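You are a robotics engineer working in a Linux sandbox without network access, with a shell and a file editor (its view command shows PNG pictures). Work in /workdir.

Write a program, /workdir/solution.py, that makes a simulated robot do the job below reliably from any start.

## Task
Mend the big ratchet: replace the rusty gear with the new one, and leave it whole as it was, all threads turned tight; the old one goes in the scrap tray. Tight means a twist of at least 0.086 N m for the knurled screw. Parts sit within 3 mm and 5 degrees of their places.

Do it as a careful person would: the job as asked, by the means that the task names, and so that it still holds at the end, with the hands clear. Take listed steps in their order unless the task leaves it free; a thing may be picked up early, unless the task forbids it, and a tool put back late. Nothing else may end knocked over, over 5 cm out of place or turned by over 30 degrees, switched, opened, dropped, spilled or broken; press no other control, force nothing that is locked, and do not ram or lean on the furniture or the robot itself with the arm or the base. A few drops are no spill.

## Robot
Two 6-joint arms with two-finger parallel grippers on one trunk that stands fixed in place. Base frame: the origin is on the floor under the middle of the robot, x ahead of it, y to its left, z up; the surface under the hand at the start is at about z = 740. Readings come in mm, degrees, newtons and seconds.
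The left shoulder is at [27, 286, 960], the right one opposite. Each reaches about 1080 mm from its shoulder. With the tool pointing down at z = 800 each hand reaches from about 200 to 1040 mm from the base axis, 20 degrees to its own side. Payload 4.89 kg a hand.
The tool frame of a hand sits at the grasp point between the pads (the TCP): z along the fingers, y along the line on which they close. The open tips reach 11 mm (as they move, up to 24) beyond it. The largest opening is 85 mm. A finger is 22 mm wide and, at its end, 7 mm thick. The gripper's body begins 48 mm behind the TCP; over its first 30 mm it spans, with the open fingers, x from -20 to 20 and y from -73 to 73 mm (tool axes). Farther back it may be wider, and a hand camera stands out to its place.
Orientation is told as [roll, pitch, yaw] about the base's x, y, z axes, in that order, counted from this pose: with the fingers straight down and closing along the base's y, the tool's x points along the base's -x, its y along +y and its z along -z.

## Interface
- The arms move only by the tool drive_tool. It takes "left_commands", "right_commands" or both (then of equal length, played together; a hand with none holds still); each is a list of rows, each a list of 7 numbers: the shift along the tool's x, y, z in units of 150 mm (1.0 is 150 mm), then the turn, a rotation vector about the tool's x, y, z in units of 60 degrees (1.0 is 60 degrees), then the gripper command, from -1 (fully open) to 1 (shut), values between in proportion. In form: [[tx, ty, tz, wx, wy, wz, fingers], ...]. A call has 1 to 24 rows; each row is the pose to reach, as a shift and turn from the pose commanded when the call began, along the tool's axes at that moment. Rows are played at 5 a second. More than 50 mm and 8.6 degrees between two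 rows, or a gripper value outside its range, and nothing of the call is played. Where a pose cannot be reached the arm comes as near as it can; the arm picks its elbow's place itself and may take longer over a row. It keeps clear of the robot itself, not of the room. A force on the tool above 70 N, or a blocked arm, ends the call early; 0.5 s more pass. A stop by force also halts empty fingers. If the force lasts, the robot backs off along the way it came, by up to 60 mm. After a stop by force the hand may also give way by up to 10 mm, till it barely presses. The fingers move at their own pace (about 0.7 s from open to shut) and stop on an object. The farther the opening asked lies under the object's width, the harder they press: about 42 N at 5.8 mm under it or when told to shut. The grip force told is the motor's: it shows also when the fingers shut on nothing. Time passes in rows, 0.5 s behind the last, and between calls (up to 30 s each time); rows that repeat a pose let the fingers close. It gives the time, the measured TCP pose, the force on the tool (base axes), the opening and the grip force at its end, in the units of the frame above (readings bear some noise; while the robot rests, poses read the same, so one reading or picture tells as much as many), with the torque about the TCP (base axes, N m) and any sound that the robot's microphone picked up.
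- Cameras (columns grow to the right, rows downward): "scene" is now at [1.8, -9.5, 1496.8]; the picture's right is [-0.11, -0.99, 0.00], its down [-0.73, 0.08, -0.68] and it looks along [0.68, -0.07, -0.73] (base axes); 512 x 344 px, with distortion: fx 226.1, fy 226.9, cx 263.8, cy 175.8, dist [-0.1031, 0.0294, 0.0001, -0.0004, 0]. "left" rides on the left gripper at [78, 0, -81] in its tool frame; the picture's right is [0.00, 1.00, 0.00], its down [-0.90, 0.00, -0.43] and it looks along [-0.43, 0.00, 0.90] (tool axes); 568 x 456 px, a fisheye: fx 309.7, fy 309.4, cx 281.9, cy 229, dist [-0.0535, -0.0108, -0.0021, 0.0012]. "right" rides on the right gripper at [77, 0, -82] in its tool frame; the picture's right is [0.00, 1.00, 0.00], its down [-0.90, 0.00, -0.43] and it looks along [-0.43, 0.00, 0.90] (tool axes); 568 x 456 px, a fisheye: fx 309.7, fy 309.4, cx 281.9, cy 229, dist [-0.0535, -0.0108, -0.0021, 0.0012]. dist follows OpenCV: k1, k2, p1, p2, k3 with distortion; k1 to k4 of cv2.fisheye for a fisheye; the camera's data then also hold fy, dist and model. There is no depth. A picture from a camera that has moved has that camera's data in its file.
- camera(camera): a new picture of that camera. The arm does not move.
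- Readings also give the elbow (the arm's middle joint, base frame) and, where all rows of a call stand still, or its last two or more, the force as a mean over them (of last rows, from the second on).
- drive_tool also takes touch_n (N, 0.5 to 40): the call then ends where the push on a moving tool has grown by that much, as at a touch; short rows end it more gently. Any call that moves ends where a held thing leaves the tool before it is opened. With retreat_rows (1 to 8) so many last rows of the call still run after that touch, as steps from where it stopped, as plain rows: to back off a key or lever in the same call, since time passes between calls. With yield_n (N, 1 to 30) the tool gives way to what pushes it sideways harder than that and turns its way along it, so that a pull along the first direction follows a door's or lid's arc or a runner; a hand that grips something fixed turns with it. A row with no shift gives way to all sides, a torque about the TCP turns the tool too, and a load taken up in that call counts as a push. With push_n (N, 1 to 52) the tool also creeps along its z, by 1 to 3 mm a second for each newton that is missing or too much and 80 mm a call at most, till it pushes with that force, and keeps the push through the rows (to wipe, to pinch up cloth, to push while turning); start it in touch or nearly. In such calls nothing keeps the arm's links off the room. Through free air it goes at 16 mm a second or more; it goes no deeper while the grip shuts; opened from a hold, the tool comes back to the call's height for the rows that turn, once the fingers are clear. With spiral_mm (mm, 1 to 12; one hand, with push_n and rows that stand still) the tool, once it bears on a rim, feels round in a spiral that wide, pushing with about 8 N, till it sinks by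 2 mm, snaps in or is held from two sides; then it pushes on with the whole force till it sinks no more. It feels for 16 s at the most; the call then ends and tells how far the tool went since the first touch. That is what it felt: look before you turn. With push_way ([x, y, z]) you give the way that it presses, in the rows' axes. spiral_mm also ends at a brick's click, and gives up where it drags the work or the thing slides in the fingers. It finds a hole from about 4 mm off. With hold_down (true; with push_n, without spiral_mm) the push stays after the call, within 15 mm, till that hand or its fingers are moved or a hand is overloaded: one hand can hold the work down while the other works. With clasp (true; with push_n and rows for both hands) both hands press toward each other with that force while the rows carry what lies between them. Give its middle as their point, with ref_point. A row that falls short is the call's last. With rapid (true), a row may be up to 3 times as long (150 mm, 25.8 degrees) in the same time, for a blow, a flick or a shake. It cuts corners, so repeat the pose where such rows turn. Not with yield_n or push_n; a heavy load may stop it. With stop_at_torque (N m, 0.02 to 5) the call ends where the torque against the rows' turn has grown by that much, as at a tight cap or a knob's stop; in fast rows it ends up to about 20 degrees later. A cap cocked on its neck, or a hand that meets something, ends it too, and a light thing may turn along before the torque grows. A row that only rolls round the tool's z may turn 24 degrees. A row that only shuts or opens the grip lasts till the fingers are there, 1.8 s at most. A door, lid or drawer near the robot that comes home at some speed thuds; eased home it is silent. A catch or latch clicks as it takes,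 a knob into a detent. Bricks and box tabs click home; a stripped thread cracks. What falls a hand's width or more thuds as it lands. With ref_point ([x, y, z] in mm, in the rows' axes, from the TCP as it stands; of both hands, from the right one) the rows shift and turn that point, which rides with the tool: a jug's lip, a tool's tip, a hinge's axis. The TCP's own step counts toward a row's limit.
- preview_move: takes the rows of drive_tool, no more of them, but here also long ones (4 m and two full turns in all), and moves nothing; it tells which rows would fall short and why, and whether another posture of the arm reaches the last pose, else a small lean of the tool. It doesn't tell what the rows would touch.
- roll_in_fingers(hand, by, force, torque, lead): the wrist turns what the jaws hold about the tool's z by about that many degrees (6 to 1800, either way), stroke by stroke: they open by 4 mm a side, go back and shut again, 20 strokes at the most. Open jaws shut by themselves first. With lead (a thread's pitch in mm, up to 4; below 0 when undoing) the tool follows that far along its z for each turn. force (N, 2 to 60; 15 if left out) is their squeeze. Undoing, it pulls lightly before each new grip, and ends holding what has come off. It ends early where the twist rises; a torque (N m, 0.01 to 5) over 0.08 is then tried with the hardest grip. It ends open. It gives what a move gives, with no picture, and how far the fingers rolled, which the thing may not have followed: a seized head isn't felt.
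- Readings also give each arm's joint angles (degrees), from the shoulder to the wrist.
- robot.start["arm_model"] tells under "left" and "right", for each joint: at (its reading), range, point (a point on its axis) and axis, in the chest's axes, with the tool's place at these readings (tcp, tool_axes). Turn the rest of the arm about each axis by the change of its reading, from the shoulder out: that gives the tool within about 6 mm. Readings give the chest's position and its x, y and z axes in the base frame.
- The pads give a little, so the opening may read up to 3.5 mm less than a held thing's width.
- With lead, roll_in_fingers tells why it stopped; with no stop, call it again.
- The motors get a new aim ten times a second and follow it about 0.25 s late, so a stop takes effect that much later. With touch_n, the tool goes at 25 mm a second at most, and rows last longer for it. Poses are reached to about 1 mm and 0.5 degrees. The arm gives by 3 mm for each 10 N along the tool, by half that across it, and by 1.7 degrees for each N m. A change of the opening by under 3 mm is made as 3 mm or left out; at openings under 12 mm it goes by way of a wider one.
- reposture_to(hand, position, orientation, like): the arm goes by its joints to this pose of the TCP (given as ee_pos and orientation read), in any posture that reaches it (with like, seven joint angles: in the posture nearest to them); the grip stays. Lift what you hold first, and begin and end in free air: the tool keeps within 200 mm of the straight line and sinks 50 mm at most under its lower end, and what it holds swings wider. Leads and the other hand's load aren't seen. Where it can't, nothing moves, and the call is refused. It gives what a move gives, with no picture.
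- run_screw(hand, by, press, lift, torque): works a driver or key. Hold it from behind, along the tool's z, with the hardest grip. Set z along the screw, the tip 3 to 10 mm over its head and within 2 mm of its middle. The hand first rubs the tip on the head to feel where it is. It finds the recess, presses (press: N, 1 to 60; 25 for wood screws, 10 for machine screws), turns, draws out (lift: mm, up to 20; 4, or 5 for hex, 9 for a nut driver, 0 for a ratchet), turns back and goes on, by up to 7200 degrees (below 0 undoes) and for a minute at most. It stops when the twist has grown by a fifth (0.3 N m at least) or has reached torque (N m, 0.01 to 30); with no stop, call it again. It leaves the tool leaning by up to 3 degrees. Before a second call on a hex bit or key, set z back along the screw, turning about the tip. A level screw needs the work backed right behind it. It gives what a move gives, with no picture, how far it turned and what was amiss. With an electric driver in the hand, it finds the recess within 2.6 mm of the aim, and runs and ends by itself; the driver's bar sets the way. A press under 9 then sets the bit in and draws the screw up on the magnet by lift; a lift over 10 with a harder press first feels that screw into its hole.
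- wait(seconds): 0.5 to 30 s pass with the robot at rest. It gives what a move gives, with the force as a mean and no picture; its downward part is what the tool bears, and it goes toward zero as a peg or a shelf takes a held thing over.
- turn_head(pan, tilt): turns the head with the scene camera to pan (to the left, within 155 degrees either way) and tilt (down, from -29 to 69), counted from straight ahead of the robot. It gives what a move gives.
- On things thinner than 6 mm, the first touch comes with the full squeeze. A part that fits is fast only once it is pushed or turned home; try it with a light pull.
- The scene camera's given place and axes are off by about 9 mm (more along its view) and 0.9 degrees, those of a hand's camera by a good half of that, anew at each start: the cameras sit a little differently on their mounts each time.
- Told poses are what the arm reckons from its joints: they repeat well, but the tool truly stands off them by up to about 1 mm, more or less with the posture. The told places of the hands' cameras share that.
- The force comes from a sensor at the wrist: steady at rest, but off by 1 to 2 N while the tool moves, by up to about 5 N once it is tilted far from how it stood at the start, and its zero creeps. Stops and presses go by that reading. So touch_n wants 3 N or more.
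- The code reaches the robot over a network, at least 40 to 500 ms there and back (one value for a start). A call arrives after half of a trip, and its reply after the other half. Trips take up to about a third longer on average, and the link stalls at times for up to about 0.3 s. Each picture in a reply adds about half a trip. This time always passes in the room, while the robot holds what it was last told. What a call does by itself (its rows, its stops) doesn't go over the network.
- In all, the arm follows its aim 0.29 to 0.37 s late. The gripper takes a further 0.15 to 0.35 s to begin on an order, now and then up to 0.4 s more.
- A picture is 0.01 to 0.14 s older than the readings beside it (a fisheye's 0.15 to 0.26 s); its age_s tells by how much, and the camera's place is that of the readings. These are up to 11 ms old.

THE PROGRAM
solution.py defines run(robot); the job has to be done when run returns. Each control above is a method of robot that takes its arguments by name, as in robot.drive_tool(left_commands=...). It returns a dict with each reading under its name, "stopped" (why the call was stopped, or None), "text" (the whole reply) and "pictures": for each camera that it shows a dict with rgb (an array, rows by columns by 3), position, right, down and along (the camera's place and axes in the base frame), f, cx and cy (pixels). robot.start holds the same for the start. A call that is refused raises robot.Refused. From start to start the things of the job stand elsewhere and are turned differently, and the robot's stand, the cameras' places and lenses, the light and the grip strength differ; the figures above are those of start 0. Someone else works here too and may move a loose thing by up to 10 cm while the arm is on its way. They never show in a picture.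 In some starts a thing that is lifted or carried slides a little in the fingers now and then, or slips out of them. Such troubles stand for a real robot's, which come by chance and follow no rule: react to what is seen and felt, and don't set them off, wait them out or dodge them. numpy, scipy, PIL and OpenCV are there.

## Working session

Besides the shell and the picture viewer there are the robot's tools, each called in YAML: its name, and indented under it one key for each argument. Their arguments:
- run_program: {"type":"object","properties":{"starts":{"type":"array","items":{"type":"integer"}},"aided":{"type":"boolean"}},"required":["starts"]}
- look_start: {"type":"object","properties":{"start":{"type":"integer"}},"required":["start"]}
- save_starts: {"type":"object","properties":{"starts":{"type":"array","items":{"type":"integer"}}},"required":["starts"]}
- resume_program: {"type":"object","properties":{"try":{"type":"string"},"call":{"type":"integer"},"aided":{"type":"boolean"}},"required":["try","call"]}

Start 0 reads:
time: 0.0
left_ee_pos: [536.4, 162.7, 1051.0]
left_orientation: [-0.1, -0.1, 0.1]
left_contact_force: [0.0, 0.0, 0.0]
left_ft_torque: [0.0, 0.0, 0.0]
left_opening: 85.0
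left_finger_force: 0.1
left_joint angles: [14.0, 5.8, 0.0, 97.5, 103.4, 89.9, 14.1]
left_elbow: [100.1, 403.1, 1383.0]
right_ee_pos: [679.9, -397.0, 1070.3]
right_orientation: [0.0, 0.0, 0.0]
right_contact_force: [0.0, 0.0, 0.0]
right_ft_torque: [0.0, 0.0, 0.0]
right_opening: 85.0
right_finger_force: 0.1
right_joint angles: [-10.4, 16.1, 0.0, 82.1, 98.2, 90.0, -10.3]
right_elbow: [177.0, -433.8, 1367.8]
chest position: [0.1, -0.0, 959.9]
chest axes: [[1.0, 0.0, 0.0], [0.0, 1.0, 0.0], [0.0, 0.0, 1.0]]
head pan, tilt: [-6.1, 47.0]
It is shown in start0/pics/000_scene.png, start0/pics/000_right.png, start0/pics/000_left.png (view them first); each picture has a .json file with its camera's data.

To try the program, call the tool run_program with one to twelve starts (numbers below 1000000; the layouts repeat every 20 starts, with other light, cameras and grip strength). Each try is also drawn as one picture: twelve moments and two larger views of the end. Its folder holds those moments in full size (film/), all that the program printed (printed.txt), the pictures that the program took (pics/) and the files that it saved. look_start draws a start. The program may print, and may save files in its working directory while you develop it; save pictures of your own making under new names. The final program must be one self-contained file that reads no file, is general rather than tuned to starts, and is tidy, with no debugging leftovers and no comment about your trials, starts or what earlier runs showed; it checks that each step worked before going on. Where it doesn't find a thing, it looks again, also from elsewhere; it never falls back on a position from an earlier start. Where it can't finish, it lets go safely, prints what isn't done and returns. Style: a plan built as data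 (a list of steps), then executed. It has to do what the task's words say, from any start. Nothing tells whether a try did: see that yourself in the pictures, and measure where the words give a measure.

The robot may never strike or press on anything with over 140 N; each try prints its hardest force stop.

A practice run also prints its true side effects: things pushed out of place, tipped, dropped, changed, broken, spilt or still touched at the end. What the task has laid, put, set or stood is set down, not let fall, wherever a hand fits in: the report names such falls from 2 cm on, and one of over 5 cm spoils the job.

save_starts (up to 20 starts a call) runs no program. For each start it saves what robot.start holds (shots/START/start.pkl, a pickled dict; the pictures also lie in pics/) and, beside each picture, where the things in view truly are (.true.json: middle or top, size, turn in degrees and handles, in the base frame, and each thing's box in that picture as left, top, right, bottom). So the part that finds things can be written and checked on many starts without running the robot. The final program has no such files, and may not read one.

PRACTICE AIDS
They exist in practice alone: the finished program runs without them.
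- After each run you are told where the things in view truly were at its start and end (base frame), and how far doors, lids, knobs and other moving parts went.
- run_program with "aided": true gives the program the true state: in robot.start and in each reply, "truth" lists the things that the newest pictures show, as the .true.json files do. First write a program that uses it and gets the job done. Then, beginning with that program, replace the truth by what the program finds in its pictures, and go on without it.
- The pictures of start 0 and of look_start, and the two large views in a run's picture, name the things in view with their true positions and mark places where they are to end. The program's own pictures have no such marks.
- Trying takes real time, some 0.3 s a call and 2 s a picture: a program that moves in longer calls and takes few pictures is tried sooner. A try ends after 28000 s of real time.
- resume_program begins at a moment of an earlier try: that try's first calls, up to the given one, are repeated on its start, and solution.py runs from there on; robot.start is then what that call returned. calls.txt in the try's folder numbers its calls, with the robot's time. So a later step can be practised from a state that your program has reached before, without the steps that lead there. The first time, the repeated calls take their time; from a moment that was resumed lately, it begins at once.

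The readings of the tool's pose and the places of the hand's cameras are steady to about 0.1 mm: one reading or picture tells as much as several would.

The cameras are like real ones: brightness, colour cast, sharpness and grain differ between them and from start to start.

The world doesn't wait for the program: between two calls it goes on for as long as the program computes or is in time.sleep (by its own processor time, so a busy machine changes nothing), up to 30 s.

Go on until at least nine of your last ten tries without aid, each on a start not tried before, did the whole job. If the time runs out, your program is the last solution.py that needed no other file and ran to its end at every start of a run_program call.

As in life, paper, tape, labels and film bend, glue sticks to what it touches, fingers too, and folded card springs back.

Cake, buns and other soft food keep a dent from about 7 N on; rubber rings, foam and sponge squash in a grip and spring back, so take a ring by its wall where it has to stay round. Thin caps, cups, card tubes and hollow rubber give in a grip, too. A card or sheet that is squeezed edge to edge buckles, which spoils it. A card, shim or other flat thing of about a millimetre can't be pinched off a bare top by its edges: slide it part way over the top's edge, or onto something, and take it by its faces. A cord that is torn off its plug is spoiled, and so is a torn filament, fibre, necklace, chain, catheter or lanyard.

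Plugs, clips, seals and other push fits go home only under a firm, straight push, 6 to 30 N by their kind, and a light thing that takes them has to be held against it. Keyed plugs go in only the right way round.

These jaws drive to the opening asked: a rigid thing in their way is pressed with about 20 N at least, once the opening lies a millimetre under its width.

```bash
cd /workdir; ls -laR . | head -50; for f in start0/pics/*.json; do echo $f; cat $f; echo; done; nproc; free -g; python3 -V
```

```text
.:
total 16
drwxr-xr-x  4 agent agent 4096 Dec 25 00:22 .
drwxr-xr-x 22 root  root  4096 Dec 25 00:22 ..
drwxr-xr-x  2 agent agent 4096 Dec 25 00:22 pics
drwxr-xr-x  3 agent agent 4096 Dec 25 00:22 start0

./pics:
total 8
drwxr-xr-x 2 agent agent 4096 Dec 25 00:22 .
drwxr-xr-x 4 agent agent 4096 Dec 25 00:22 ..

./start0:
total 12
drwxr-xr-x 3 agent agent 4096 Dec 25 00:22 .
drwxr-xr-x 4 agent agent 4096 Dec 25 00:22 ..
drwxr-xr-x 2 agent agent 4096 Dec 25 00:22 pics

./start0/pics:
total 892
drwxr-xr-x 2 agent agent   4096 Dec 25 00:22 .
drwxr-xr-x 3 agent agent   4096 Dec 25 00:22 ..
-rw-r--r-- 1 agent agent    273 Jan  1  1970 000_left.json
-rw-r--r-- 1 agent agent 279070 Jan  1  1970 000_left.png
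-rw-r--r-- 1 agent agent    269 Jan  1  1970 000_right.json
-rw-r--r-- 1 agent agent 368017 Jan  1  1970 000_right.png
-rw-r--r-- 1 agent agent    272 Jan  1  1970 000_scene.json
-rw-r--r-- 1 agent agent 238310 Jan  1  1970 000_scene.png
start0/pics/000_left.json
{"position": [458.0, 163.1, 1132.8], "right": [-0.0004, 1.0, -0.0028], "down": [0.9019, 0.0016, 0.4319], "along": [0.4319, -0.0023, -0.9019], "f": 309.7, "cx": 281.9, "cy": 229.0, "fy": 309.4, "dist": [-0.0535, -0.0108, -0.0021, 0.0012], "model": "fisheye", "age_s": 0.249}
start0/pics/000_right.json
{"position": [603.1, -396.7, 1151.1], "right": [0.0015, 1.0, -0.0009], "down": [0.9029, -0.001, 0.43], "along": [0.43, -0.0014, -0.9029], "f": 309.7, "cx": 281.9, "cy": 229.0, "fy": 309.4, "dist": [-0.0535, -0.0108, -0.0021, 0.0012], "model": "fisheye", "age_s": 0.186}
start0/pics/000_scene.json
{"position": [1.8, -9.5, 1496.8], "right": [-0.1068, -0.9943, 0.0], "down": [-0.7274, 0.0782, -0.6818], "along": [0.6779, -0.0728, -0.7315], "f": 226.1, "cx": 263.8, "cy": 175.8, "fy": 226.9, "dist": [-0.1031, 0.0294, 0.0001, -0.0004, 0], "model": "radial", "age_s": 0.02}
2
               total        used        free      shared  buff/cache   available
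Mem:               3           0           3           0           0           3
Swap:              0           0           0
Python 3.13.15
```

View /workdir/start0/pics/000_scene.png

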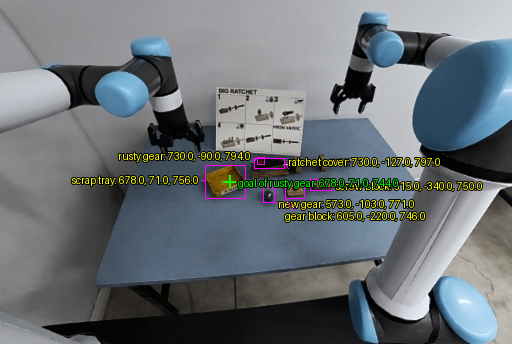

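View /workdir/start0/pics/000_right.png

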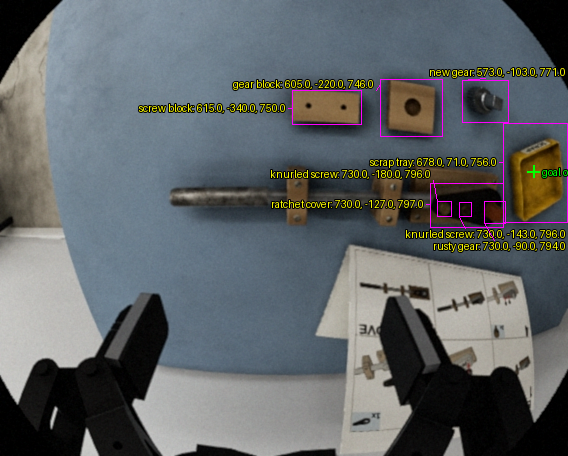

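View /workdir/start0/pics/000_left.png

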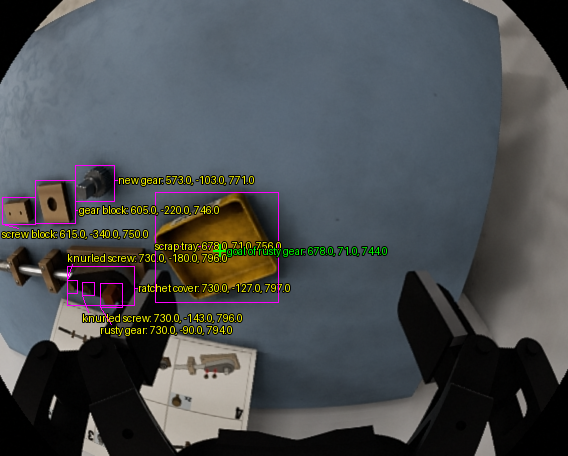

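save_starts:
  starts: [0,1,2,3,4,5,6,7,8,9,10,11,12,13,14,15,16,17,18,19]

```text
shots/0: start.pkl, pics/000_scene.true.json, pics/000_right.true.json, pics/000_left.true.json
shots/1: start.pkl, pics/000_scene.true.json, pics/000_right.true.json, pics/000_left.true.json
shots/2: start.pkl, pics/000_scene.true.json, pics/000_right.true.json, pics/000_left.true.json
shots/3: start.pkl, pics/000_scene.true.json, pics/000_right.true.json, pics/000_left.true.json
shots/4: start.pkl, pics/000_scene.true.json, pics/000_right.true.json, pics/000_left.true.json
shots/5: start.pkl, pics/000_scene.true.json, pics/000_right.true.json, pics/000_left.true.json
shots/6: start.pkl, pics/000_scene.true.json, pics/000_right.true.json, pics/000_left.true.json
shots/7: start.pkl, pics/000_scene.true.json, pics/000_right.true.json, pics/000_left.true.json
shots/8: start.pkl, pics/000_scene.true.json, pics/000_right.true.json, pics/000_left.true.json
shots/9: start.pkl, pics/000_scene.true.json, pics/000_right.true.json, pics/000_left.true.json
shots/10: start.pkl, pics/000_scene.true.json, pics/000_right.true.json, pics/000_left.true.json
shots/11: start.pkl, pics/000_scene.true.json, pics/000_right.true.json, pics/000_left.true.json
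shots/12: start.pkl, pics/000_scene.true.json, pics/000_right.true.json, pics/000_left.true.json
shots/13: start.pkl, pics/000_scene.true.json, pics/000_right.true.json, pics/000_left.true.json
shots/14: start.pkl, pics/000_scene.true.json, pics/000_right.true.json, pics/000_left.true.json
shots/15: start.pkl, pics/000_scene.true.json, pics/000_right.true.json, pics/000_left.true.json
shots/16: start.pkl, pics/000_scene.true.json, pics/000_right.true.json, pics/000_left.true.json
shots/17: start.pkl, pics/000_scene.true.json, pics/000_right.true.json, pics/000_left.true.json
shots/18: start.pkl, pics/000_scene.true.json, pics/000_right.true.json, pics/000_left.true.json
shots/19: start.pkl, pics/000_scene.true.json, pics/000_right.true.json, pics/000_left.true.json
```

look_start:
  start: 1

```text
time: 0.0
left_ee_pos: [667.4, 213.1, 1010.8]
left_orientation: [0.0, 0.0, 0.1]
left_contact_force: [0.0, 0.0, 0.0]
left_ft_torque: [0.0, 0.0, 0.0]
left_opening: 85.1
left_finger_force: 0.0
left_joint angles: [6.8, 20.7, 0.0, 84.8, 105.5, 90.0, 6.8]
left_elbow: [208.0, 395.0, 1358.0]
right_ee_pos: [641.9, -333.8, 1035.2]
right_orientation: [0.0, 0.0, 0.0]
right_contact_force: [0.0, 0.0, 0.0]
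right_ft_torque: [0.0, 0.0, 0.0]
right_opening: 85.1
right_finger_force: 0.0
right_joint angles: [-4.8, 12.7, 0.0, 91.7, 104.4, 90.0, -4.8]
right_elbow: [154.1, -421.1, 1375.0]
chest position: [0.1, -0.1, 960.1]
chest axes: [[1.0, 0.0004, 0.0], [-0.0004, 1.0, 0.0], [0.0, 0.0, 1.0]]
head pan, tilt: [2.4, 46.6]
pictures: runs/002_start1/pics/000_scene.png, runs/002_start1/pics/000_right.png, runs/002_start1/pics/000_left.png
```

```bash
cd /workdir; cat shots/0/pics/000_scene.true.json; echo; python3 -c "
import pickle
d=pickle.load(open('shots/0/start.pkl','rb'))
for k,v in d.items():
    if k=='pictures':
        for c,p in v.items(): print(c,{a:(b if a!='rgb' else b.shape) for a,b in p.items()})
    else: print(k,repr(v))
"; pip list 2>/dev/null
```

```text
{"time_s": 0.0, "things": [{"name": "new gear", "centre": [573.0, -103.0, 771.0], "size": [42.0, 42.0, 63.0], "yaw": -9.0, "tilt": 0, "foot_top_z": [740.0, 803.0], "box": [263, 187, 274, 202]}, {"name": "ratchet cover", "centre": [730.0, -127.0, 797.0], "size": [134.0, 60.0, 14.0], "yaw": -90.0, "tilt": 0, "foot_top_z": [790.0, 804.0], "box": [254, 158, 284, 168]}, {"name": "knurled screw", "centre": [730.0, -143.0, 796.0], "size": [17.0, 17.0, 25.0], "yaw": -90.0, "tilt": 0, "foot_top_z": [784.0, 809.0]}, {"name": "knurled screw", "centre": [730.0, -180.0, 796.0], "size": [17.0, 17.0, 25.0], "yaw": -90.0, "tilt": 0, "foot_top_z": [784.0, 809.0]}, {"name": "rusty gear", "centre": [730.0, -90.0, 794.0], "size": [42.0, 42.0, 63.0], "yaw": -90.0, "tilt": 0, "foot_top_z": [763.0, 826.0], "box": [257, 157, 264, 164]}, {"name": "scrap", "top": [678.0, 71.0, 744.0], "size": [134.0, 114.0], "yaw": -66.0}, {"name": "screw block", "centre": [615.0, -340.0, 750.0], "size": [84.0, 40.0, 20.0], "yaw": -90.0, "tilt": 0, "foot_top_z":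 [740.0, 760.0], "box": [310, 179, 332, 190]}, {"name": "scrap tray", "centre": [678.0, 71.0, 756.0], "size": [140.0, 120.0, 32.0], "yaw": -66.0, "tilt": 0, "foot_top_z": [740.0, 772.0], "box": [205, 165, 245, 198]}, {"name": "gear block", "centre": [605.0, -220.0, 746.0], "size": [68.0, 68.0, 13.0], "yaw": -90.0, "tilt": 0, "foot_top_z": [740.0, 753.0], "box": [285, 182, 304, 198]}]}
stopped None
text 'time: 0.0\nleft_ee_pos: [536.4, 162.7, 1051.0]\nleft_orientation: [-0.1, -0.1, 0.1]\nleft_contact_force: [0.0, 0.0, 0.0]\nleft_ft_torque: [0.0, 0.0, 0.0]\nleft_opening: 85.0\nleft_finger_force: 0.1\nleft_joint angles: [14.0, 5.8, 0.0, 97.5, 103.4, 89.9, 14.1]\nleft_elbow: [100.1, 403.1, 1383.0]\nright_ee_pos: [679.9, -397.0, 1070.3]\nright_orientation: [0.0, 0.0, 0.0]\nright_contact_force: [0.0, 0.0, 0.0]\nright_ft_torque: [0.0, 0.0, 0.0]\nright_opening: 85.0\nright_finger_force: 0.1\nright_joint angles: [-10.4, 16.1, 0.0, 82.1, 98.2, 90.0, -10.3]\nright_elbow: [177.0, -433.8, 1367.8]\nchest position: [0.1, -0.0, 959.9]\nchest axes: [[1.0, 0.0, 0.0], [0.0, 1.0, 0.0], [0.0, 0.0, 1.0]]\nhead pan, tilt: [-6.1, 47.0]'
time 0.0
left_ee_pos [536.4, 162.7, 1051.0]
left_orientation [-0.1, -0.1, 0.1]
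left_contact_force [0.0, 0.0, 0.0]
left_ft_torque [0.0, 0.0, 0.0]
left_opening 85.0
left_finger_force 0.1
left_joint angles [14.0, 5.8, 0.0, 97.5, 103.4, 89.9, 14.1]
left_elbow [100.1, 403.1, 1383.0]
right_ee_pos [679.9, -397.0, 1070.3]
right_orientation [0.0, 0.0, 0.0]
right_contact_force [0.0, 0.0, 0.0]
right_ft_torque [0.0, 0.0, 0.0]
right_opening 85.0
right_finger_force 0.1
right_joint angles [-10.4, 16.1, 0.0, 82.1, 98.2, 90.0, -10.3]
right_elbow [177.0, -433.8, 1367.8]
chest position [0.1, -0.0, 959.9]
chest axes [[1.0, 0.0, 0.0], [0.0, 1.0, 0.0], [0.0, 0.0, 1.0]]
head pan, tilt [-6.1, 47.0]
scene {'position': array([   1.8,   -9.5, 1496.8]), 'right': array([-0.1068, -0.9943,  0.    ]), 'down': array([-0.7274,  0.0782, -0.6818]), 'along': array([ 0.6779, -0.0728, -0.7315]), 'f': 226.1, 'cx': 263.8, 'cy': 175.8, 'fy': 226.9, 'dist': array([-1.031e-01,  2.940e-02,  1.000e-04, -4.000e-04,  0.000e+00]), 'model': 'radial', 'age_s': 0.02, 'rgb': (344, 512, 3)}
right {'position': array([ 603.1, -396.7, 1151.1]), 'right': array([ 1.5e-03,  1.0e+00, -9.0e-04]), 'down': array([ 0.9029, -0.001 ,  0.43  ]), 'along': array([ 0.43  , -0.0014, -0.9029]), 'f': 309.7, 'cx': 281.9, 'cy': 229.0, 'fy': 309.4, 'dist': array([-0.0535, -0.0108, -0.0021,  0.0012]), 'model': 'fisheye', 'age_s': 0.186, 'rgb': (456, 568, 3)}
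left {'position': array([ 458. ,  163.1, 1132.8]), 'right': array([-4.0e-04,  1.0e+00, -2.8e-03]), 'down': array([0.9019, 0.0016, 0.4319]), 'along': array([ 0.4319, -0.0023, -0.9019]), 'f': 309.7, 'cx': 281.9, 'cy': 229.0, 'fy': 309.4, 'dist': array([-0.0535, -0.0108, -0.0021,  0.0012]), 'model': 'fisheye', 'age_s': 0.249, 'rgb': (456, 568, 3)}
arm_model {'left': {'at': [14.01, 5.75, 0.0, 97.52, 103.39, 89.94, 14.1], 'range': [[-170.0, 170.0], [-95.0, 112.0], [0.0, 0.0], [2.0, 164.0], [-66.0, 273.0], [-170.0, 170.0], [-175.0, 175.0]], 'point': [[60.0, 420.0, 0.0], [26.6, 286.1, 0.0], [26.6, 286.1, 0.0], [99.6, 402.9, 422.9], [469.8, 310.5, 332.9], [439.1, 187.3, 332.9], [536.3, 163.0, 233.1]], 'axis': [[0.0, 0.0, -1.0], [0.242, 0.9703, 0.0], [0.0, 0.0, 0.0], [0.242, 0.9703, 0.0], [-0.242, -0.9703, 0.0], [0.9703, -0.242, 0.002], [-0.0017, 0.0015, 1.0]], 'slides': [False, False, False, False, False, False, False], 'tcp': [536.5, 162.8, 91.0], 'tool_axes': [[-1.0, -0.0016, -0.0017], [-0.0016, 1.0, -0.0015], [0.0017, -0.0015, -1.0]]}, 'right': {'at': [-10.35, 16.09, 0.0, 82.12, 98.19, 89.99, -10.35], 'range': [[-170.0, 170.0], [-95.0, 112.0], [0.0, 0.0], [2.0, 164.0], [-66.0, 273.0], [-170.0, 170.0], [-175.0, 175.0]], 'point': [[60.0, -420.0, 0.0], [84.8, -284.2, 0.0], [84.8, -284.2, 0.0], [177.1, -434.3, 408.4], [558.8, -504.0, 352.4], [581.6, -379.1, 352.4], [680.0, -397.0, 252.4]], 'axis': [[0.0, 0.0, 1.0], [0.1797, 0.9837, 0.0], [0.0, 0.0, 0.0], [0.1797, 0.9837, 0.0], [-0.1797, -0.9837, 0.0], [-0.9837, 0.1797, 0.0002], [-0.0002, 0.0001, -1.0]], 'slides': [False, False, False, False, False, False, False], 'tcp': [679.9, -397.0, 110.3], 'tool_axes': [[-1.0, 0.0001, 0.0002], [0.0001, 1.0, 0.0001], [-0.0002, 0.0001, -1.0]]}}
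```

View /workdir/runs/002_start1/pics/000_right.png

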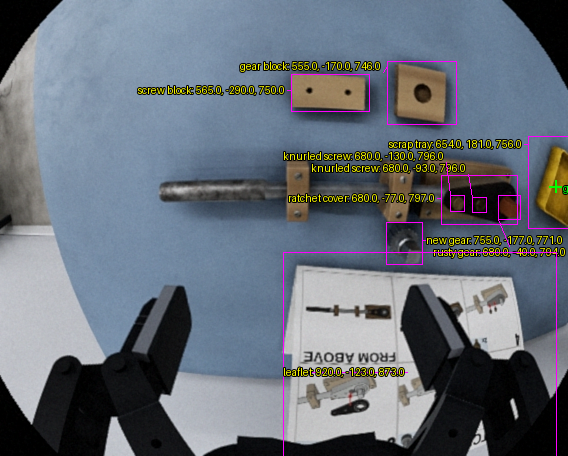

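```bash
cd /workdir; python3 -c "
import json,glob,pickle
for s in range(20):
    th={}
    for c in ['scene','right','left']:
        for t in json.load(open(f'shots/{s}/pics/000_{c}.true.json'))['things']:
            k=t['name']+str(t.get('centre',t.get('top')))
            th[k]=t
    d=pickle.load(open(f'shots/{s}/start.pkl','rb'))
    print('---',s,d['left_ee_pos'],d['right_ee_pos'],d['head pan, tilt'], d['chest position'])
    for k in sorted(th):
        t=th[k]
        if t['name'] in('scrap',):continue
        print('   ',t['name'],t.get('centre',t.get('top')),t['size'],t['yaw'],t.get('tilt'))
"
python3 -c "
import cv2,numpy as np,pickle,scipy,PIL
print(cv2.__version__,np.__version__,scipy.__version__)
ims=[]
for s in range(20):
    d=pickle.load(open(f'shots/{s}/start.pkl','rb'))
    im=d['pictures']['scene']['rgb'][50:260,130:400]
    ims.append(cv2.resize(im,None,fx=1.45,fy=1.45,interpolation=cv2.INTER_CUBIC))
M=np.vstack([np.hstack(ims[i*5:i*5+5]) for i in range(4)])
cv2.imwrite('pics/all_scene.png',M[:,:,::-1])
"
```

```text
--- 0 [536.4, 162.7, 1051.0] [679.9, -397.0, 1070.3] [-6.1, 47.0] [0.1, -0.0, 959.9]
    gear block [605.0, -220.0, 746.0] [68.0, 68.0, 13.0] -90.0 0
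    knurled screw [730.0, -143.0, 796.0] [17.0, 17.0, 25.0] -90.0 0
    knurled screw [730.0, -180.0, 796.0] [17.0, 17.0, 25.0] -90.0 0
    new gear [573.0, -103.0, 771.0] [42.0, 42.0, 63.0] -9.0 0
    ratchet cover [730.0, -127.0, 797.0] [134.0, 60.0, 14.0] -90.0 0
    rusty gear [730.0, -90.0, 794.0] [42.0, 42.0, 63.0] -90.0 0
    scrap tray [678.0, 71.0, 756.0] [140.0, 120.0, 32.0] -66.0 0
    screw block [615.0, -340.0, 750.0] [84.0, 40.0, 20.0] -90.0 0
--- 1 [667.4, 213.1, 1010.8] [641.9, -333.8, 1035.2] [2.4, 46.6] [0.1, -0.1, 960.1]
    gear block [555.0, -170.0, 746.0] [68.0, 68.0, 13.0] -90.0 0
    knurled screw [680.0, -130.0, 796.0] [17.0, 17.0, 25.0] -90.0 0
    knurled screw [680.0, -93.0, 796.0] [17.0, 17.0, 25.0] -90.0 0
    leaflet [920.0, -123.0, 873.0] [420.0, 193.0, 265.0] -96.0 0
    new gear [755.0, -177.0, 771.0] [42.0, 42.0, 63.0] 87.0 0
    ratchet cover [680.0, -77.0, 797.0] [134.0, 60.0, 14.0] -90.0 0
    rusty gear [680.0, -40.0, 794.0] [42.0, 42.0, 63.0] -90.0 0
    scrap tray [654.0, 181.0, 756.0] [140.0, 120.0, 32.0] -104.0 0
    screw block [565.0, -290.0, 750.0] [84.0, 40.0, 20.0] -90.0 0
--- 2 [531.2, 178.3, 1097.7] [580.8, -290.6, 1104.1] [2.7, 48.8] [-0.1, -0.0, 960.0]
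    gear block [605.0, -120.0, 746.0] [68.0, 68.0, 13.0] -90.0 0
    knurled screw [730.0, -43.0, 796.0] [17.0, 17.0, 25.0] -90.0 0
    knurled screw [730.0, -80.0, 796.0] [17.0, 17.0, 25.0] -90.0 0
    new gear [518.0, -76.0, 771.0] [42.0, 42.0, 63.0] -72.0 0
    ratchet cover [730.0, -27.0, 797.0] [134.0, 60.0, 14.0] -90.0 0
    rusty gear [730.0, 10.0, 794.0] [42.0, 42.0, 63.0] -90.0 0
    screw block [615.0, -240.0, 750.0] [84.0, 40.0, 20.0] -90.0 0
--- 3 [570.1, 206.6, 1028.7] [592.7, -262.6, 1066.6] [3.1, 46.1] [0.0, -0.0, 960.0]
    gear block [605.0, -120.0, 746.0] [68.0, 68.0, 13.0] -90.0 0
    knurled screw [730.0, -43.0, 796.0] [17.0, 17.0, 25.0] -90.0 0
    knurled screw [730.0, -80.0, 796.0] [17.0, 17.0, 25.0] -90.0 0
    new gear [614.0, -13.0, 771.0] [42.0, 42.0, 63.0] 1.0 0
    ratchet cover [730.0, -27.0, 797.0] [134.0, 60.0, 14.0] -90.0 0
    rusty gear [730.0, 10.0, 794.0] [42.0, 42.0, 63.0] -90.0 0
    scrap tray [703.0, 225.0, 756.0] [140.0, 120.0, 32.0] -98.0 0
    screw block [615.0, -240.0, 750.0] [84.0, 40.0, 20.0] -90.0 0
--- 4 [647.5, 213.9, 1073.5] [672.0, -291.0, 1079.8] [-4.4, 48.1] [0.1, -0.2, 960.0]
    gear block [555.0, -170.0, 746.0] [68.0, 68.0, 13.0] -90.0 0
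    knurled screw [680.0, -130.0, 796.0] [17.0, 17.0, 25.0] -90.0 0
    knurled screw [680.0, -93.0, 796.0] [17.0, 17.0, 25.0] -90.0 0
    leaflet [921.0, -196.0, 873.0] [420.0, 193.0, 265.0] -90.0 0
    new gear [579.0, -31.0, 771.0] [42.0, 42.0, 63.0] 129.0 0
    ratchet cover [680.0, -77.0, 797.0] [134.0, 60.0, 14.0] -90.0 0
    rusty gear [680.0, -40.0, 794.0] [42.0, 42.0, 63.0] -90.0 0
    scrap tray [698.0, 128.0, 756.0] [140.0, 120.0, 32.0] -92.0 0
    screw block [565.0, -290.0, 750.0] [84.0, 40.0, 20.0] -90.0 0
--- 5 [604.8, 197.1, 1014.2] [615.1, -341.8, 1007.9] [8.7, 47.4] [0.2, -0.1, 959.9]
    gear block [505.0, -120.0, 746.0] [68.0, 68.0, 13.0] -90.0 0
    knurled screw [630.0, -43.0, 796.0] [17.0, 17.0, 25.0] -90.0 0
    knurled screw [630.0, -80.0, 796.0] [17.0, 17.0, 25.0] -90.0 0
    leaflet [860.0, -102.0, 873.0] [420.0, 193.0, 265.0] -91.0 0
    new gear [711.0, -86.0, 771.0] [42.0, 42.0, 63.0] 60.0 0
    ratchet cover [630.0, -27.0, 797.0] [134.0, 60.0, 14.0] -90.0 0
    rusty gear [630.0, 10.0, 794.0] [42.0, 42.0, 63.0] -90.0 0
    scrap tray [691.0, 235.0, 756.0] [140.0, 120.0, 32.0] -94.0 0
    screw block [515.0, -240.0, 750.0] [84.0, 40.0, 20.0] -90.0 0
--- 6 [578.2, 287.8, 1106.8] [595.5, -193.6, 1047.6] [10.5, 47.1] [0.0, -0.1, 960.0]
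    gear block [505.0, -20.0, 746.0] [68.0, 68.0, 13.0] -90.0 0
    knurled screw [630.0, 20.0, 796.0] [17.0, 17.0, 25.0] -90.0 0
    knurled screw [630.0, 57.0, 796.0] [17.0, 17.0, 25.0] -90.0 0
    leaflet [879.0, 30.0, 873.0] [420.0, 193.0, 265.0] -92.0 0
    new gear [709.0, -50.0, 771.0] [42.0, 42.0, 63.0] -128.0 0
    ratchet cover [630.0, 73.0, 797.0] [134.0, 60.0, 14.0] -90.0 0
    rusty gear [630.0, 110.0, 794.0] [42.0, 42.0, 63.0] -90.0 0
    scrap tray [642.0, 264.0, 756.0] [140.0, 120.0, 32.0] -94.0 0
    screw block [515.0, -140.0, 750.0] [84.0, 40.0, 20.0] -90.0 0
--- 7 [576.6, 310.2, 1108.3] [617.7, -225.9, 1050.5] [14.5, 52.3] [-0.0, -0.1, 960.2]
    gear block [505.0, -70.0, 746.0] [68.0, 68.0, 13.0] -90.0 0
    knurled screw [630.0, -30.0, 796.0] [17.0, 17.0, 25.0] -90.0 0
    knurled screw [630.0, 7.0, 796.0] [17.0, 17.0, 25.0] -90.0 0
    leaflet [808.0, 13.0, 873.0] [420.0, 193.0, 265.0] -93.0 0
    new gear [516.0, 37.0, 771.0] [42.0, 42.0, 63.0] -81.0 0
    ratchet cover [630.0, 23.0, 797.0] [134.0, 60.0, 14.0] -90.0 0
    rusty gear [630.0, 60.0, 794.0] [42.0, 42.0, 63.0] -90.0 0
    scrap tray [576.0, 247.0, 756.0] [140.0, 120.0, 32.0] -65.0 0
    screw block [515.0, -190.0, 750.0] [84.0, 40.0, 20.0] -90.0 0
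--- 8 [613.1, 270.5, 1044.2] [553.3, -314.3, 1079.6] [2.1, 47.5] [0.0, -0.1, 960.0]
    gear block [605.0, -120.0, 746.0] [68.0, 68.0, 13.0] -90.0 0
    knurled screw [730.0, -43.0, 796.0] [17.0, 17.0, 25.0] -90.0 0
    knurled screw [730.0, -80.0, 796.0] [17.0, 17.0, 25.0] -90.0 0
    new gear [571.0, -31.0, 771.0] [42.0, 42.0, 63.0] -36.0 0
    ratchet cover [730.0, -27.0, 797.0] [134.0, 60.0, 14.0] -90.0 0
    rusty gear [730.0, 10.0, 794.0] [42.0, 42.0, 63.0] -90.0 0
    scrap tray [711.0, 228.0, 756.0] [140.0, 120.0, 32.0] -72.0 0
    screw block [615.0, -240.0, 750.0] [84.0, 40.0, 20.0] -90.0 0
--- 9 [680.0, 317.4, 1049.0] [530.7, -181.2, 1037.4] [3.8, 47.4] [-0.0, -0.0, 960.0]
    gear block [605.0, -120.0, 746.0] [68.0, 68.0, 13.0] -90.0 0
    knurled screw [730.0, -43.0, 796.0] [17.0, 17.0, 25.0] -90.0 0
    knurled screw [730.0, -80.0, 796.0] [17.0, 17.0, 25.0] -90.0 0
    new gear [565.0, 16.0, 771.0] [42.0, 42.0, 63.0] 13.0 0
    ratchet cover [730.0, -27.0, 797.0] [134.0, 60.0, 14.0] -90.0 0
    rusty gear [730.0, 10.0, 794.0] [42.0, 42.0, 63.0] -90.0 0
    scrap tray [713.0, 243.0, 756.0] [140.0, 120.0, 32.0] -123.0 0
    screw block [615.0, -240.0, 750.0] [84.0, 40.0, 20.0] -90.0 0
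--- 10 [536.6, 162.1, 1068.8] [594.3, -384.0, 1105.2] [5.0, 48.9] [0.2, 0.0, 960.1]
    gear block [505.0, -170.0, 746.0] [68.0, 68.0, 13.0] -90.0 0
    knurled screw [630.0, -130.0, 796.0] [17.0, 17.0, 25.0] -90.0 0
    knurled screw [630.0, -93.0, 796.0] [17.0, 17.0, 25.0] -90.0 0
    new gear [714.0, -142.0, 771.0] [42.0, 42.0, 63.0] -35.0 0
    ratchet cover [630.0, -77.0, 797.0] [134.0, 60.0, 14.0] -90.0 0
    rusty gear [630.0, -40.0, 794.0] [42.0, 42.0, 63.0] -90.0 0
    scrap tray [655.0, 191.0, 756.0] [140.0, 120.0, 32.0] -125.0 0
    screw block [515.0, -290.0, 750.0] [84.0, 40.0, 20.0] -90.0 0
--- 11 [509.4, 233.3, 1053.5] [536.5, -162.7, 1105.6] [6.6, 50.5] [-0.3, -0.0, 960.1]
    gear block [605.0, -70.0, 746.0] [68.0, 68.0, 13.0] -90.0 0
    knurled screw [730.0, -30.0, 796.0] [17.0, 17.0, 25.0] -90.0 0
    knurled screw [730.0, 7.0, 796.0] [17.0, 17.0, 25.0] -90.0 0
    new gear [470.0, -58.0, 771.0] [42.0, 42.0, 63.0] -131.0 0
    ratchet cover [730.0, 23.0, 797.0] [134.0, 60.0, 14.0] -90.0 0
    rusty gear [730.0, 60.0, 794.0] [42.0, 42.0, 63.0] -90.0 0
    scrap tray [735.0, 244.0, 756.0] [140.0, 120.0, 32.0] -99.0 0
    screw block [615.0, -190.0, 750.0] [84.0, 40.0, 20.0] -90.0 0
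--- 12 [537.0, 161.6, 1108.6] [649.6, -262.0, 1069.6] [0.2, 49.1] [-0.0, 0.1, 960.0]
    gear block [605.0, -120.0, 746.0] [68.0, 68.0, 13.0] -90.0 0
    knurled screw [730.0, -43.0, 796.0] [17.0, 17.0, 25.0] -90.0 0
    knurled screw [730.0, -80.0, 796.0] [17.0, 17.0, 25.0] -90.0 0
    leaflet [896.0, -120.0, 873.0] [420.0, 193.0, 265.0] -89.0 0
    new gear [512.0, -26.0, 771.0] [42.0, 42.0, 63.0] -171.0 0
    ratchet cover [730.0, -27.0, 797.0] [134.0, 60.0, 14.0] -90.0 0
    rusty gear [730.0, 10.0, 794.0] [42.0, 42.0, 63.0] -90.0 0
    scrap tray [745.0, 234.0, 756.0] [140.0, 120.0, 32.0] -53.0 0
    screw block [615.0, -240.0, 750.0] [84.0, 40.0, 20.0] -90.0 0
--- 13 [637.5, 209.1, 1043.5] [697.1, -400.1, 1061.5] [5.8, 48.0] [-0.1, 0.1, 960.0]
    gear block [605.0, -120.0, 746.0] [68.0, 68.0, 13.0] -90.0 0
    knurled screw [730.0, -43.0, 796.0] [17.0, 17.0, 25.0] -90.0 0
    knurled screw [730.0, -80.0, 796.0] [17.0, 17.0, 25.0] -90.0 0
    new gear [607.0, 2.0, 771.0] [42.0, 42.0, 63.0] 83.0 0
    ratchet cover [730.0, -27.0, 797.0] [134.0, 60.0, 14.0] -90.0 0
    rusty gear [730.0, 10.0, 794.0] [42.0, 42.0, 63.0] -90.0 0
    scrap tray [734.0, 216.0, 756.0] [140.0, 120.0, 32.0] -95.0 0
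    screw block [615.0, -240.0, 750.0] [84.0, 40.0, 20.0] -90.0 0
--- 14 [516.9, 344.8, 1011.5] [568.5, -221.0, 1086.3] [8.6, 46.6] [0.1, -0.1, 960.1]
    gear block [555.0, -20.0, 746.0] [68.0, 68.0, 13.0] -90.0 0
    knurled screw [680.0, 20.0, 796.0] [17.0, 17.0, 25.0] -90.0 0
    knurled screw [680.0, 57.0, 796.0] [17.0, 17.0, 25.0] -90.0 0
    new gear [761.0, 5.0, 771.0] [42.0, 42.0, 63.0] 55.0 0
    ratchet cover [680.0, 73.0, 797.0] [134.0, 60.0, 14.0] -90.0 0
    rusty gear [680.0, 110.0, 794.0] [42.0, 42.0, 63.0] -90.0 0
    scrap tray [651.0, 303.0, 756.0] [140.0, 120.0, 32.0] -112.0 0
    screw block [565.0, -140.0, 750.0] [84.0, 40.0, 20.0] -90.0 0
--- 15 [552.9, 91.9, 1103.4] [598.4, -320.0, 1085.0] [-11.0, 46.3] [0.0, -0.1, 960.0]
    gear block [665.0, -174.0, 746.0] [68.0, 68.0, 13.0] -74.0 0
    knurled screw [780.0, -130.0, 796.0] [17.0, 17.0, 25.0] -90.0 0
    knurled screw [780.0, -93.0, 796.0] [17.0, 17.0, 25.0] -90.0 0
    new gear [665.0, -174.0, 779.0] [42.0, 42.0, 63.0] -74.0 0
    ratchet cover [780.0, -77.0, 797.0] [134.0, 60.0, 14.0] -90.0 0
    rusty gear [780.0, -40.0, 794.0] [42.0, 42.0, 63.0] -90.0 0
    scrap tray [636.0, 10.0, 756.0] [140.0, 120.0, 32.0] 91.0 0
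    screw block [665.0, -290.0, 750.0] [84.0, 40.0, 20.0] -90.0 0
--- 16 [687.8, 330.0, 1012.5] [614.2, -256.9, 1032.6] [-0.4, 45.5] [0.1, 0.0, 960.1]
    gear block [655.0, -120.0, 746.0] [68.0, 68.0, 13.0] -90.0 0
    knurled screw [780.0, -43.0, 796.0] [17.0, 17.0, 25.0] -90.0 0
    knurled screw [780.0, -80.0, 796.0] [17.0, 17.0, 25.0] -90.0 0
    new gear [598.0, 14.0, 771.0] [42.0, 42.0, 63.0] 7.0 0
    ratchet cover [780.0, -27.0, 797.0] [134.0, 60.0, 14.0] -90.0 0
    rusty gear [780.0, 10.0, 794.0] [42.0, 42.0, 63.0] -90.0 0
    scrap tray [688.0, 188.0, 756.0] [140.0, 120.0, 32.0] -71.0 0
    screw block [665.0, -240.0, 750.0] [84.0, 40.0, 20.0] -90.0 0
--- 17 [529.7, 182.5, 1108.4] [508.4, -235.7, 1087.8] [-1.8, 44.4] [-0.1, -0.0, 960.0]
    gear block [655.0, -220.0, 746.0] [68.0, 68.0, 13.0] -90.0 0
    knurled screw [780.0, -143.0, 796.0] [17.0, 17.0, 25.0] -90.0 0
    knurled screw [780.0, -180.0, 796.0] [17.0, 17.0, 25.0] -90.0 0
    new gear [662.0, -11.0, 771.0] [42.0, 42.0, 63.0] 135.0 0
    ratchet cover [780.0, -127.0, 797.0] [134.0, 60.0, 14.0] -90.0 0
    rusty gear [780.0, -90.0, 794.0] [42.0, 42.0, 63.0] -90.0 0
    screw block [665.0, -340.0, 750.0] [84.0, 40.0, 20.0] -90.0 0
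--- 18 [507.9, 237.4, 1023.9] [603.5, -322.6, 1109.4] [-3.9, 48.1] [-0.1, -0.1, 960.1]
    gear block [605.0, -120.0, 746.0] [68.0, 68.0, 13.0] -90.0 0
    knurled screw [730.0, -43.0, 796.0] [17.0, 17.0, 25.0] -90.0 0
    knurled screw [730.0, -80.0, 796.0] [17.0, 17.0, 25.0] -90.0 0
    new gear [809.0, 4.0, 771.0] [42.0, 42.0, 63.0] 55.0 0
    ratchet cover [730.0, -27.0, 797.0] [134.0, 60.0, 14.0] -90.0 0
    rusty gear [730.0, 10.0, 794.0] [42.0, 42.0, 63.0] -90.0 0
    scrap tray [661.0, 157.0, 756.0] [140.0, 120.0, 32.0] -100.0 0
    screw block [615.0, -240.0, 750.0] [84.0, 40.0, 20.0] -90.0 0
--- 19 [605.2, 269.7, 1071.4] [694.8, -264.6, 1017.0] [12.3, 49.4] [0.0, -0.1, 960.1]
    gear block [605.0, -70.0, 746.0] [68.0, 68.0, 13.0] -90.0 0
    knurled screw [730.0, -30.0, 796.0] [17.0, 17.0, 25.0] -90.0 0
    knurled screw [730.0, 7.0, 796.0] [17.0, 17.0, 25.0] -90.0 0
    leaflet [960.0, -19.0, 873.0] [420.0, 193.0, 265.0] -97.0 0
    new gear [567.0, 46.0, 771.0] [42.0, 42.0, 63.0] -144.0 0
    ratchet cover [730.0, 23.0, 797.0] [134.0, 60.0, 14.0] -90.0 0
    rusty gear [730.0, 60.0, 794.0] [42.0, 42.0, 63.0] -90.0 0
    scrap tray [626.0, 275.0, 756.0] [140.0, 120.0, 32.0] -85.0 0
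    screw block [615.0, -190.0, 750.0] [84.0, 40.0, 20.0] -90.0 0
4.12.0 2.3.5 1.16.1
```

View /workdir/pics/all_scene.png

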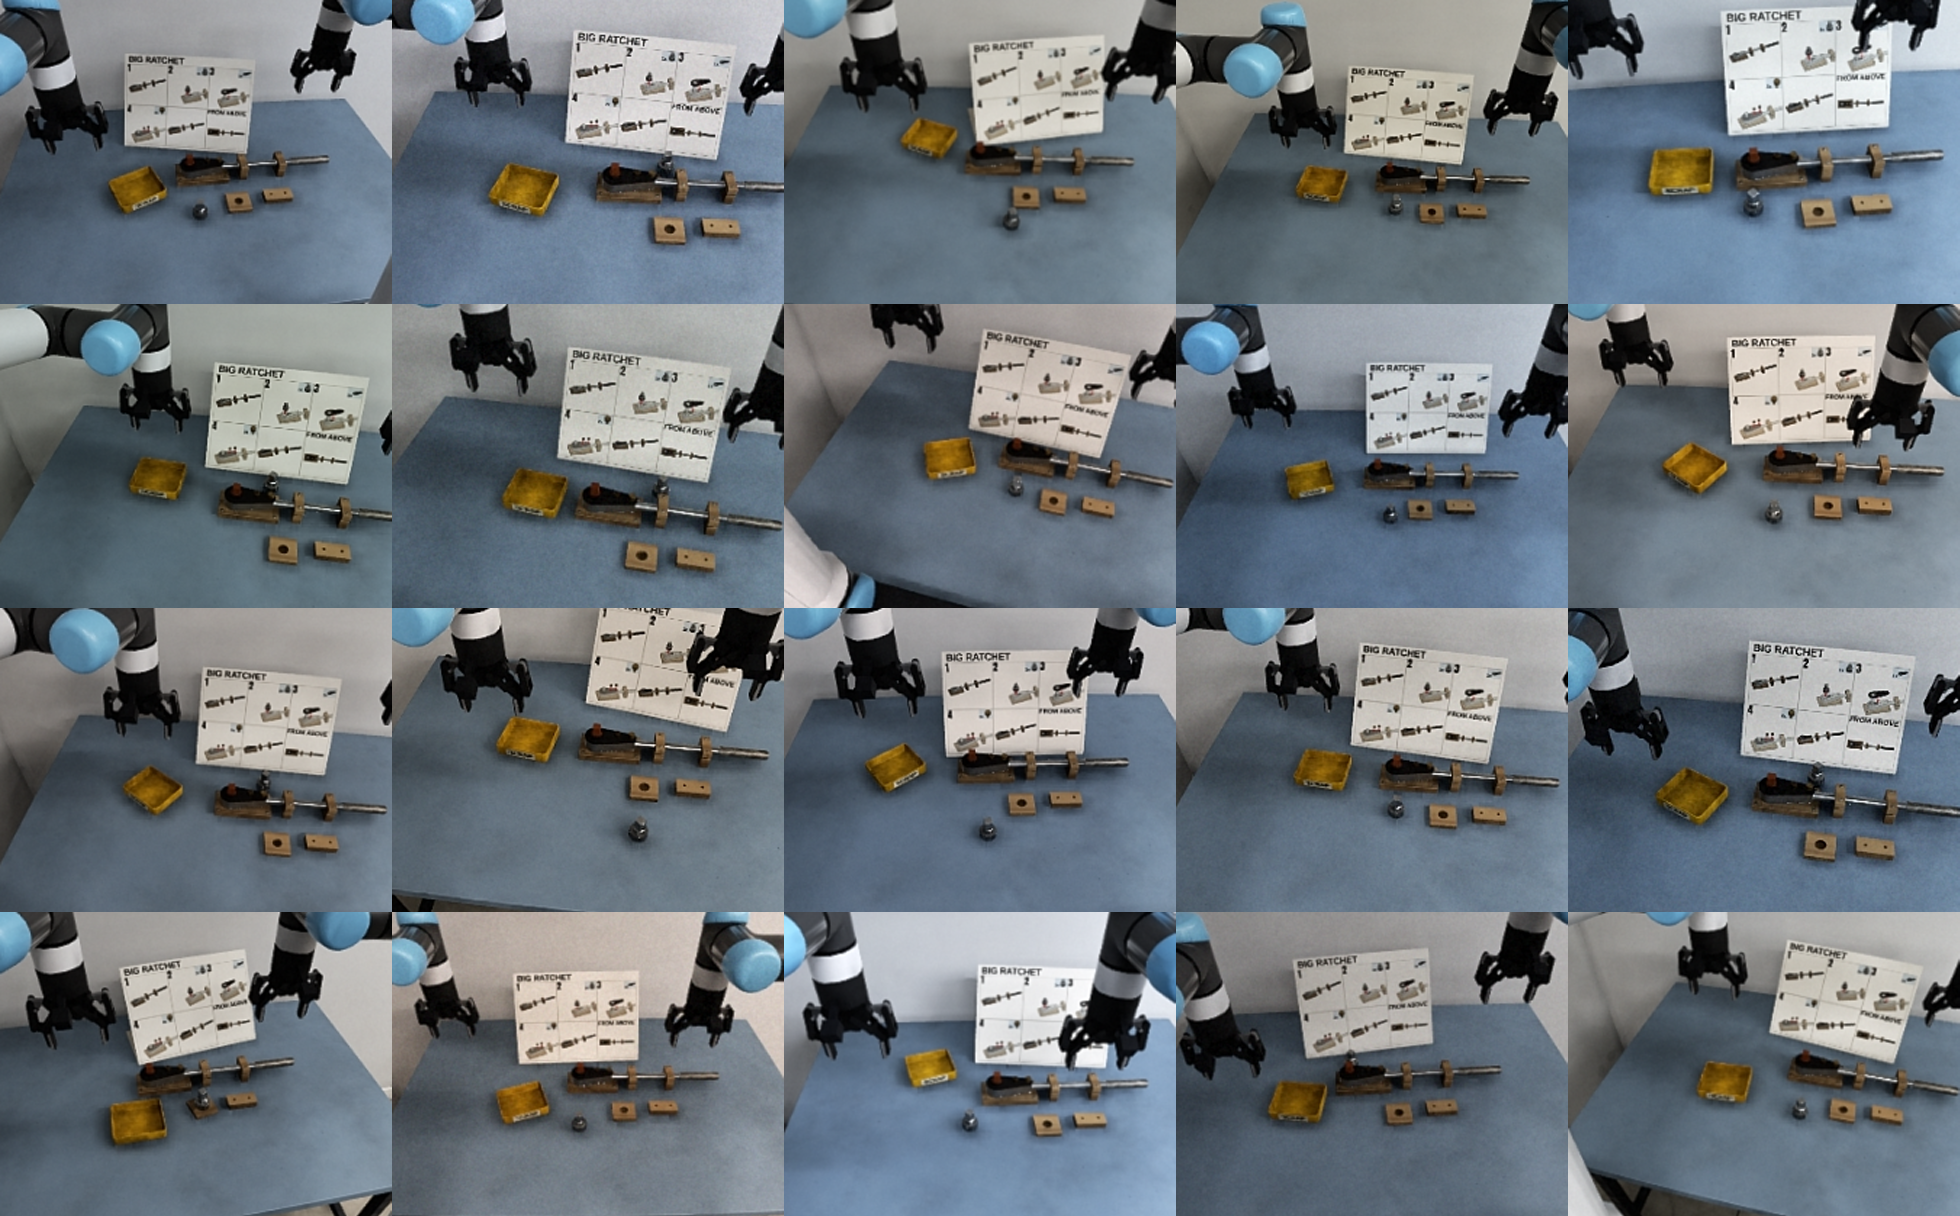

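```bash
mkdir -p /workdir/dev; cd /workdir/dev; cat > lib0.py <<'EOF'
import numpy as np, cv2, pickle
from scipy.spatial.transform import Rotation as Rot

DOWN = np.diag([-1.0, 1.0, -1.0])

def rot(roll=0.0, pitch=0.0, yaw=0.0):
    return Rot.from_euler("xyz", [roll, pitch, yaw], degrees=True).as_matrix() @ DOWN

def gcmd(opening):
    return float(np.clip(1 - 2 * opening / 85.0, -1, 1))

class Arm:
    def __init__(s, robot, side):
        s.robot, s.side = robot, side
        s.take(robot.start); s.sync()
        s.g = -1.0 if s.r[side+"_finger_force"] < 3 and s.opening > 80 else (1.0 if s.r[side+"_finger_force"] > 3 else gcmd(s.opening))
    def take(s, r):
        s.r = r
        s.pos = np.array(r[s.side + "_ee_pos"], float)
        s.ori = r[s.side + "_orientation"]
        s.R = rot(*s.ori)
        s.force = np.array(r[s.side + "_contact_force"], float)
        s.torque = np.array(r[s.side + "_ft_torque"], float)
        s.opening = r[s.side + "_opening"]
        s.ff = r[s.side + "_finger_force"]
    def sync(s):
        s.cp, s.cR = s.pos.copy(), s.R.copy()
    def row(s, p, R, g):
        t = s.cR.T @ (np.asarray(p, float) - s.cp) / 150.0
        w = Rot.from_matrix(s.cR.T @ R).as_rotvec(degrees=True) / 60.0
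        return [*map(float, t), *map(float, w), float(g)]
    def drive(s, poses, **kw):
        rows = [s.row(*p) for p in poses]
        r = s.robot.drive_tool(**{s.side + "_commands": rows}, **kw)
        s.take(r)
        s.g = poses[-1][2]
        if r["stopped"] or "push_n" in kw:
            s.sync()
        else:
            s.cp, s.cR = np.array(poses[-1][0], float), poses[-1][1]
        return r
    def move(s, p=None, R=None, opening=None, step=40.0, turn=8.0, hold=0, **kw):
        p = s.cp.copy() if p is None else np.asarray(p, float)
        R = s.cR if R is None else R
        g = s.g if opening is None else gcmd(opening)
        w = Rot.from_matrix(s.cR.T @ R).as_rotvec()
        n = int(max(1, np.ceil(np.linalg.norm(p - s.cp) / step), np.ceil(np.degrees(np.linalg.norm(w)) / turn)))
        poses = [(s.cp + (p - s.cp) * k / n, s.cR @ Rot.from_rotvec(w * k / n).as_matrix(), g) for k in range(1, n + 1)]
        poses += [poses[-1]] * hold
        while poses:
            r = s.drive(poses[:20], **kw); poses = poses[20:]
            if r["stopped"]: break
        return r
    def say(s, tag, full=False):
        print(tag, "t", s.r["time"], "pos", s.pos, "ori", s.ori, "F", s.force, "T", s.torque, "open", s.opening, "ff", s.ff, "stop", s.r["stopped"])
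        if full: print(extra(s.r))
    def snap(s, name):
        r = s.robot.camera(camera=s.side)
        pic = r["pictures"][s.side]
        pickle.dump(dict(pic=pic, pos=s.pos, ori=s.ori, opening=s.opening, truth=r.get("truth")), open(name + ".pkl", "wb"))
        cv2.imwrite(name + ".png", pic["rgb"][:, :, ::-1])
        return pic
    def aim(s, target, dist, R):
        """put the camera dist from target, looking straight at it"""
        cam = np.asarray(target, float) - dist * (R @ np.array([-0.43, 0, 0.903]))
        return s.move(cam - R @ np.array([77.5, 0, -81.5]), R)

def extra(r):
    return " | ".join(l for l in r["text"].split("\n") if not l.startswith(("left_", "right_", "chest", "head", "time")))

def thing(truth, name):
    t = truth["things"] if isinstance(truth, dict) else truth
    return [x for x in t if x["name"] == name]
EOF
cat > e1.py <<'EOF'
def run(robot):
    print(robot.start.get("truth"))
    a = Arm(robot, "right")
    G = np.array([680., -40., 797.])
    r = a.move([600, -100, 1000], rot()); a.say("m", True); print(r["text"]); print(r.keys(), r["pictures"].keys())
    # leaflet
    a.aim([900, -196, 880], 300, rot(0, -30, 0)); a.say("leaf"); a.snap("leaf0")
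    a.aim([900, -196, 920], 200, rot(0, -30, 0)); a.say("leaf"); a.snap("leaf1")
    a.aim([900, -300, 920], 200, rot(0, -30, 0)); a.say("leaf"); a.snap("leaf2")
    a.aim([900, -90, 920], 200, rot(0, -30, 0)); a.say("leaf"); a.snap("leaf3")
    a.aim([860, -90, 820], 200, rot(0, -15, 0)); a.say("leaf"); a.snap("leaf4")
    a.move([600, -100, 950], rot())
    a.aim(G + [0, -40, 0], 165, rot()); a.say("v"); a.snap("head0")
    a.aim(G + [0, -40, 0], 165, rot(0, 25.5, 0)); a.say("v"); a.snap("head1")
    a.aim(G + [0, -40, 0], 165, rot(0, -25, 0)); a.say("v"); a.snap("head2")
    a.move([600, -100, 950], rot())
    a.aim([579, -31, 780], 175, rot()); a.say("v"); a.snap("new0")
    a.aim([579, -31, 780], 175, rot(0, -25, 0)); a.say("v"); a.snap("new1")
    a.aim([560, -230, 760], 175, rot()); a.say("v"); a.snap("blocks0")
    a.move([600, -100, 950], rot())
EOF
cat lib0.py e1.py > ../solution.py
```

```text
(no output)
```

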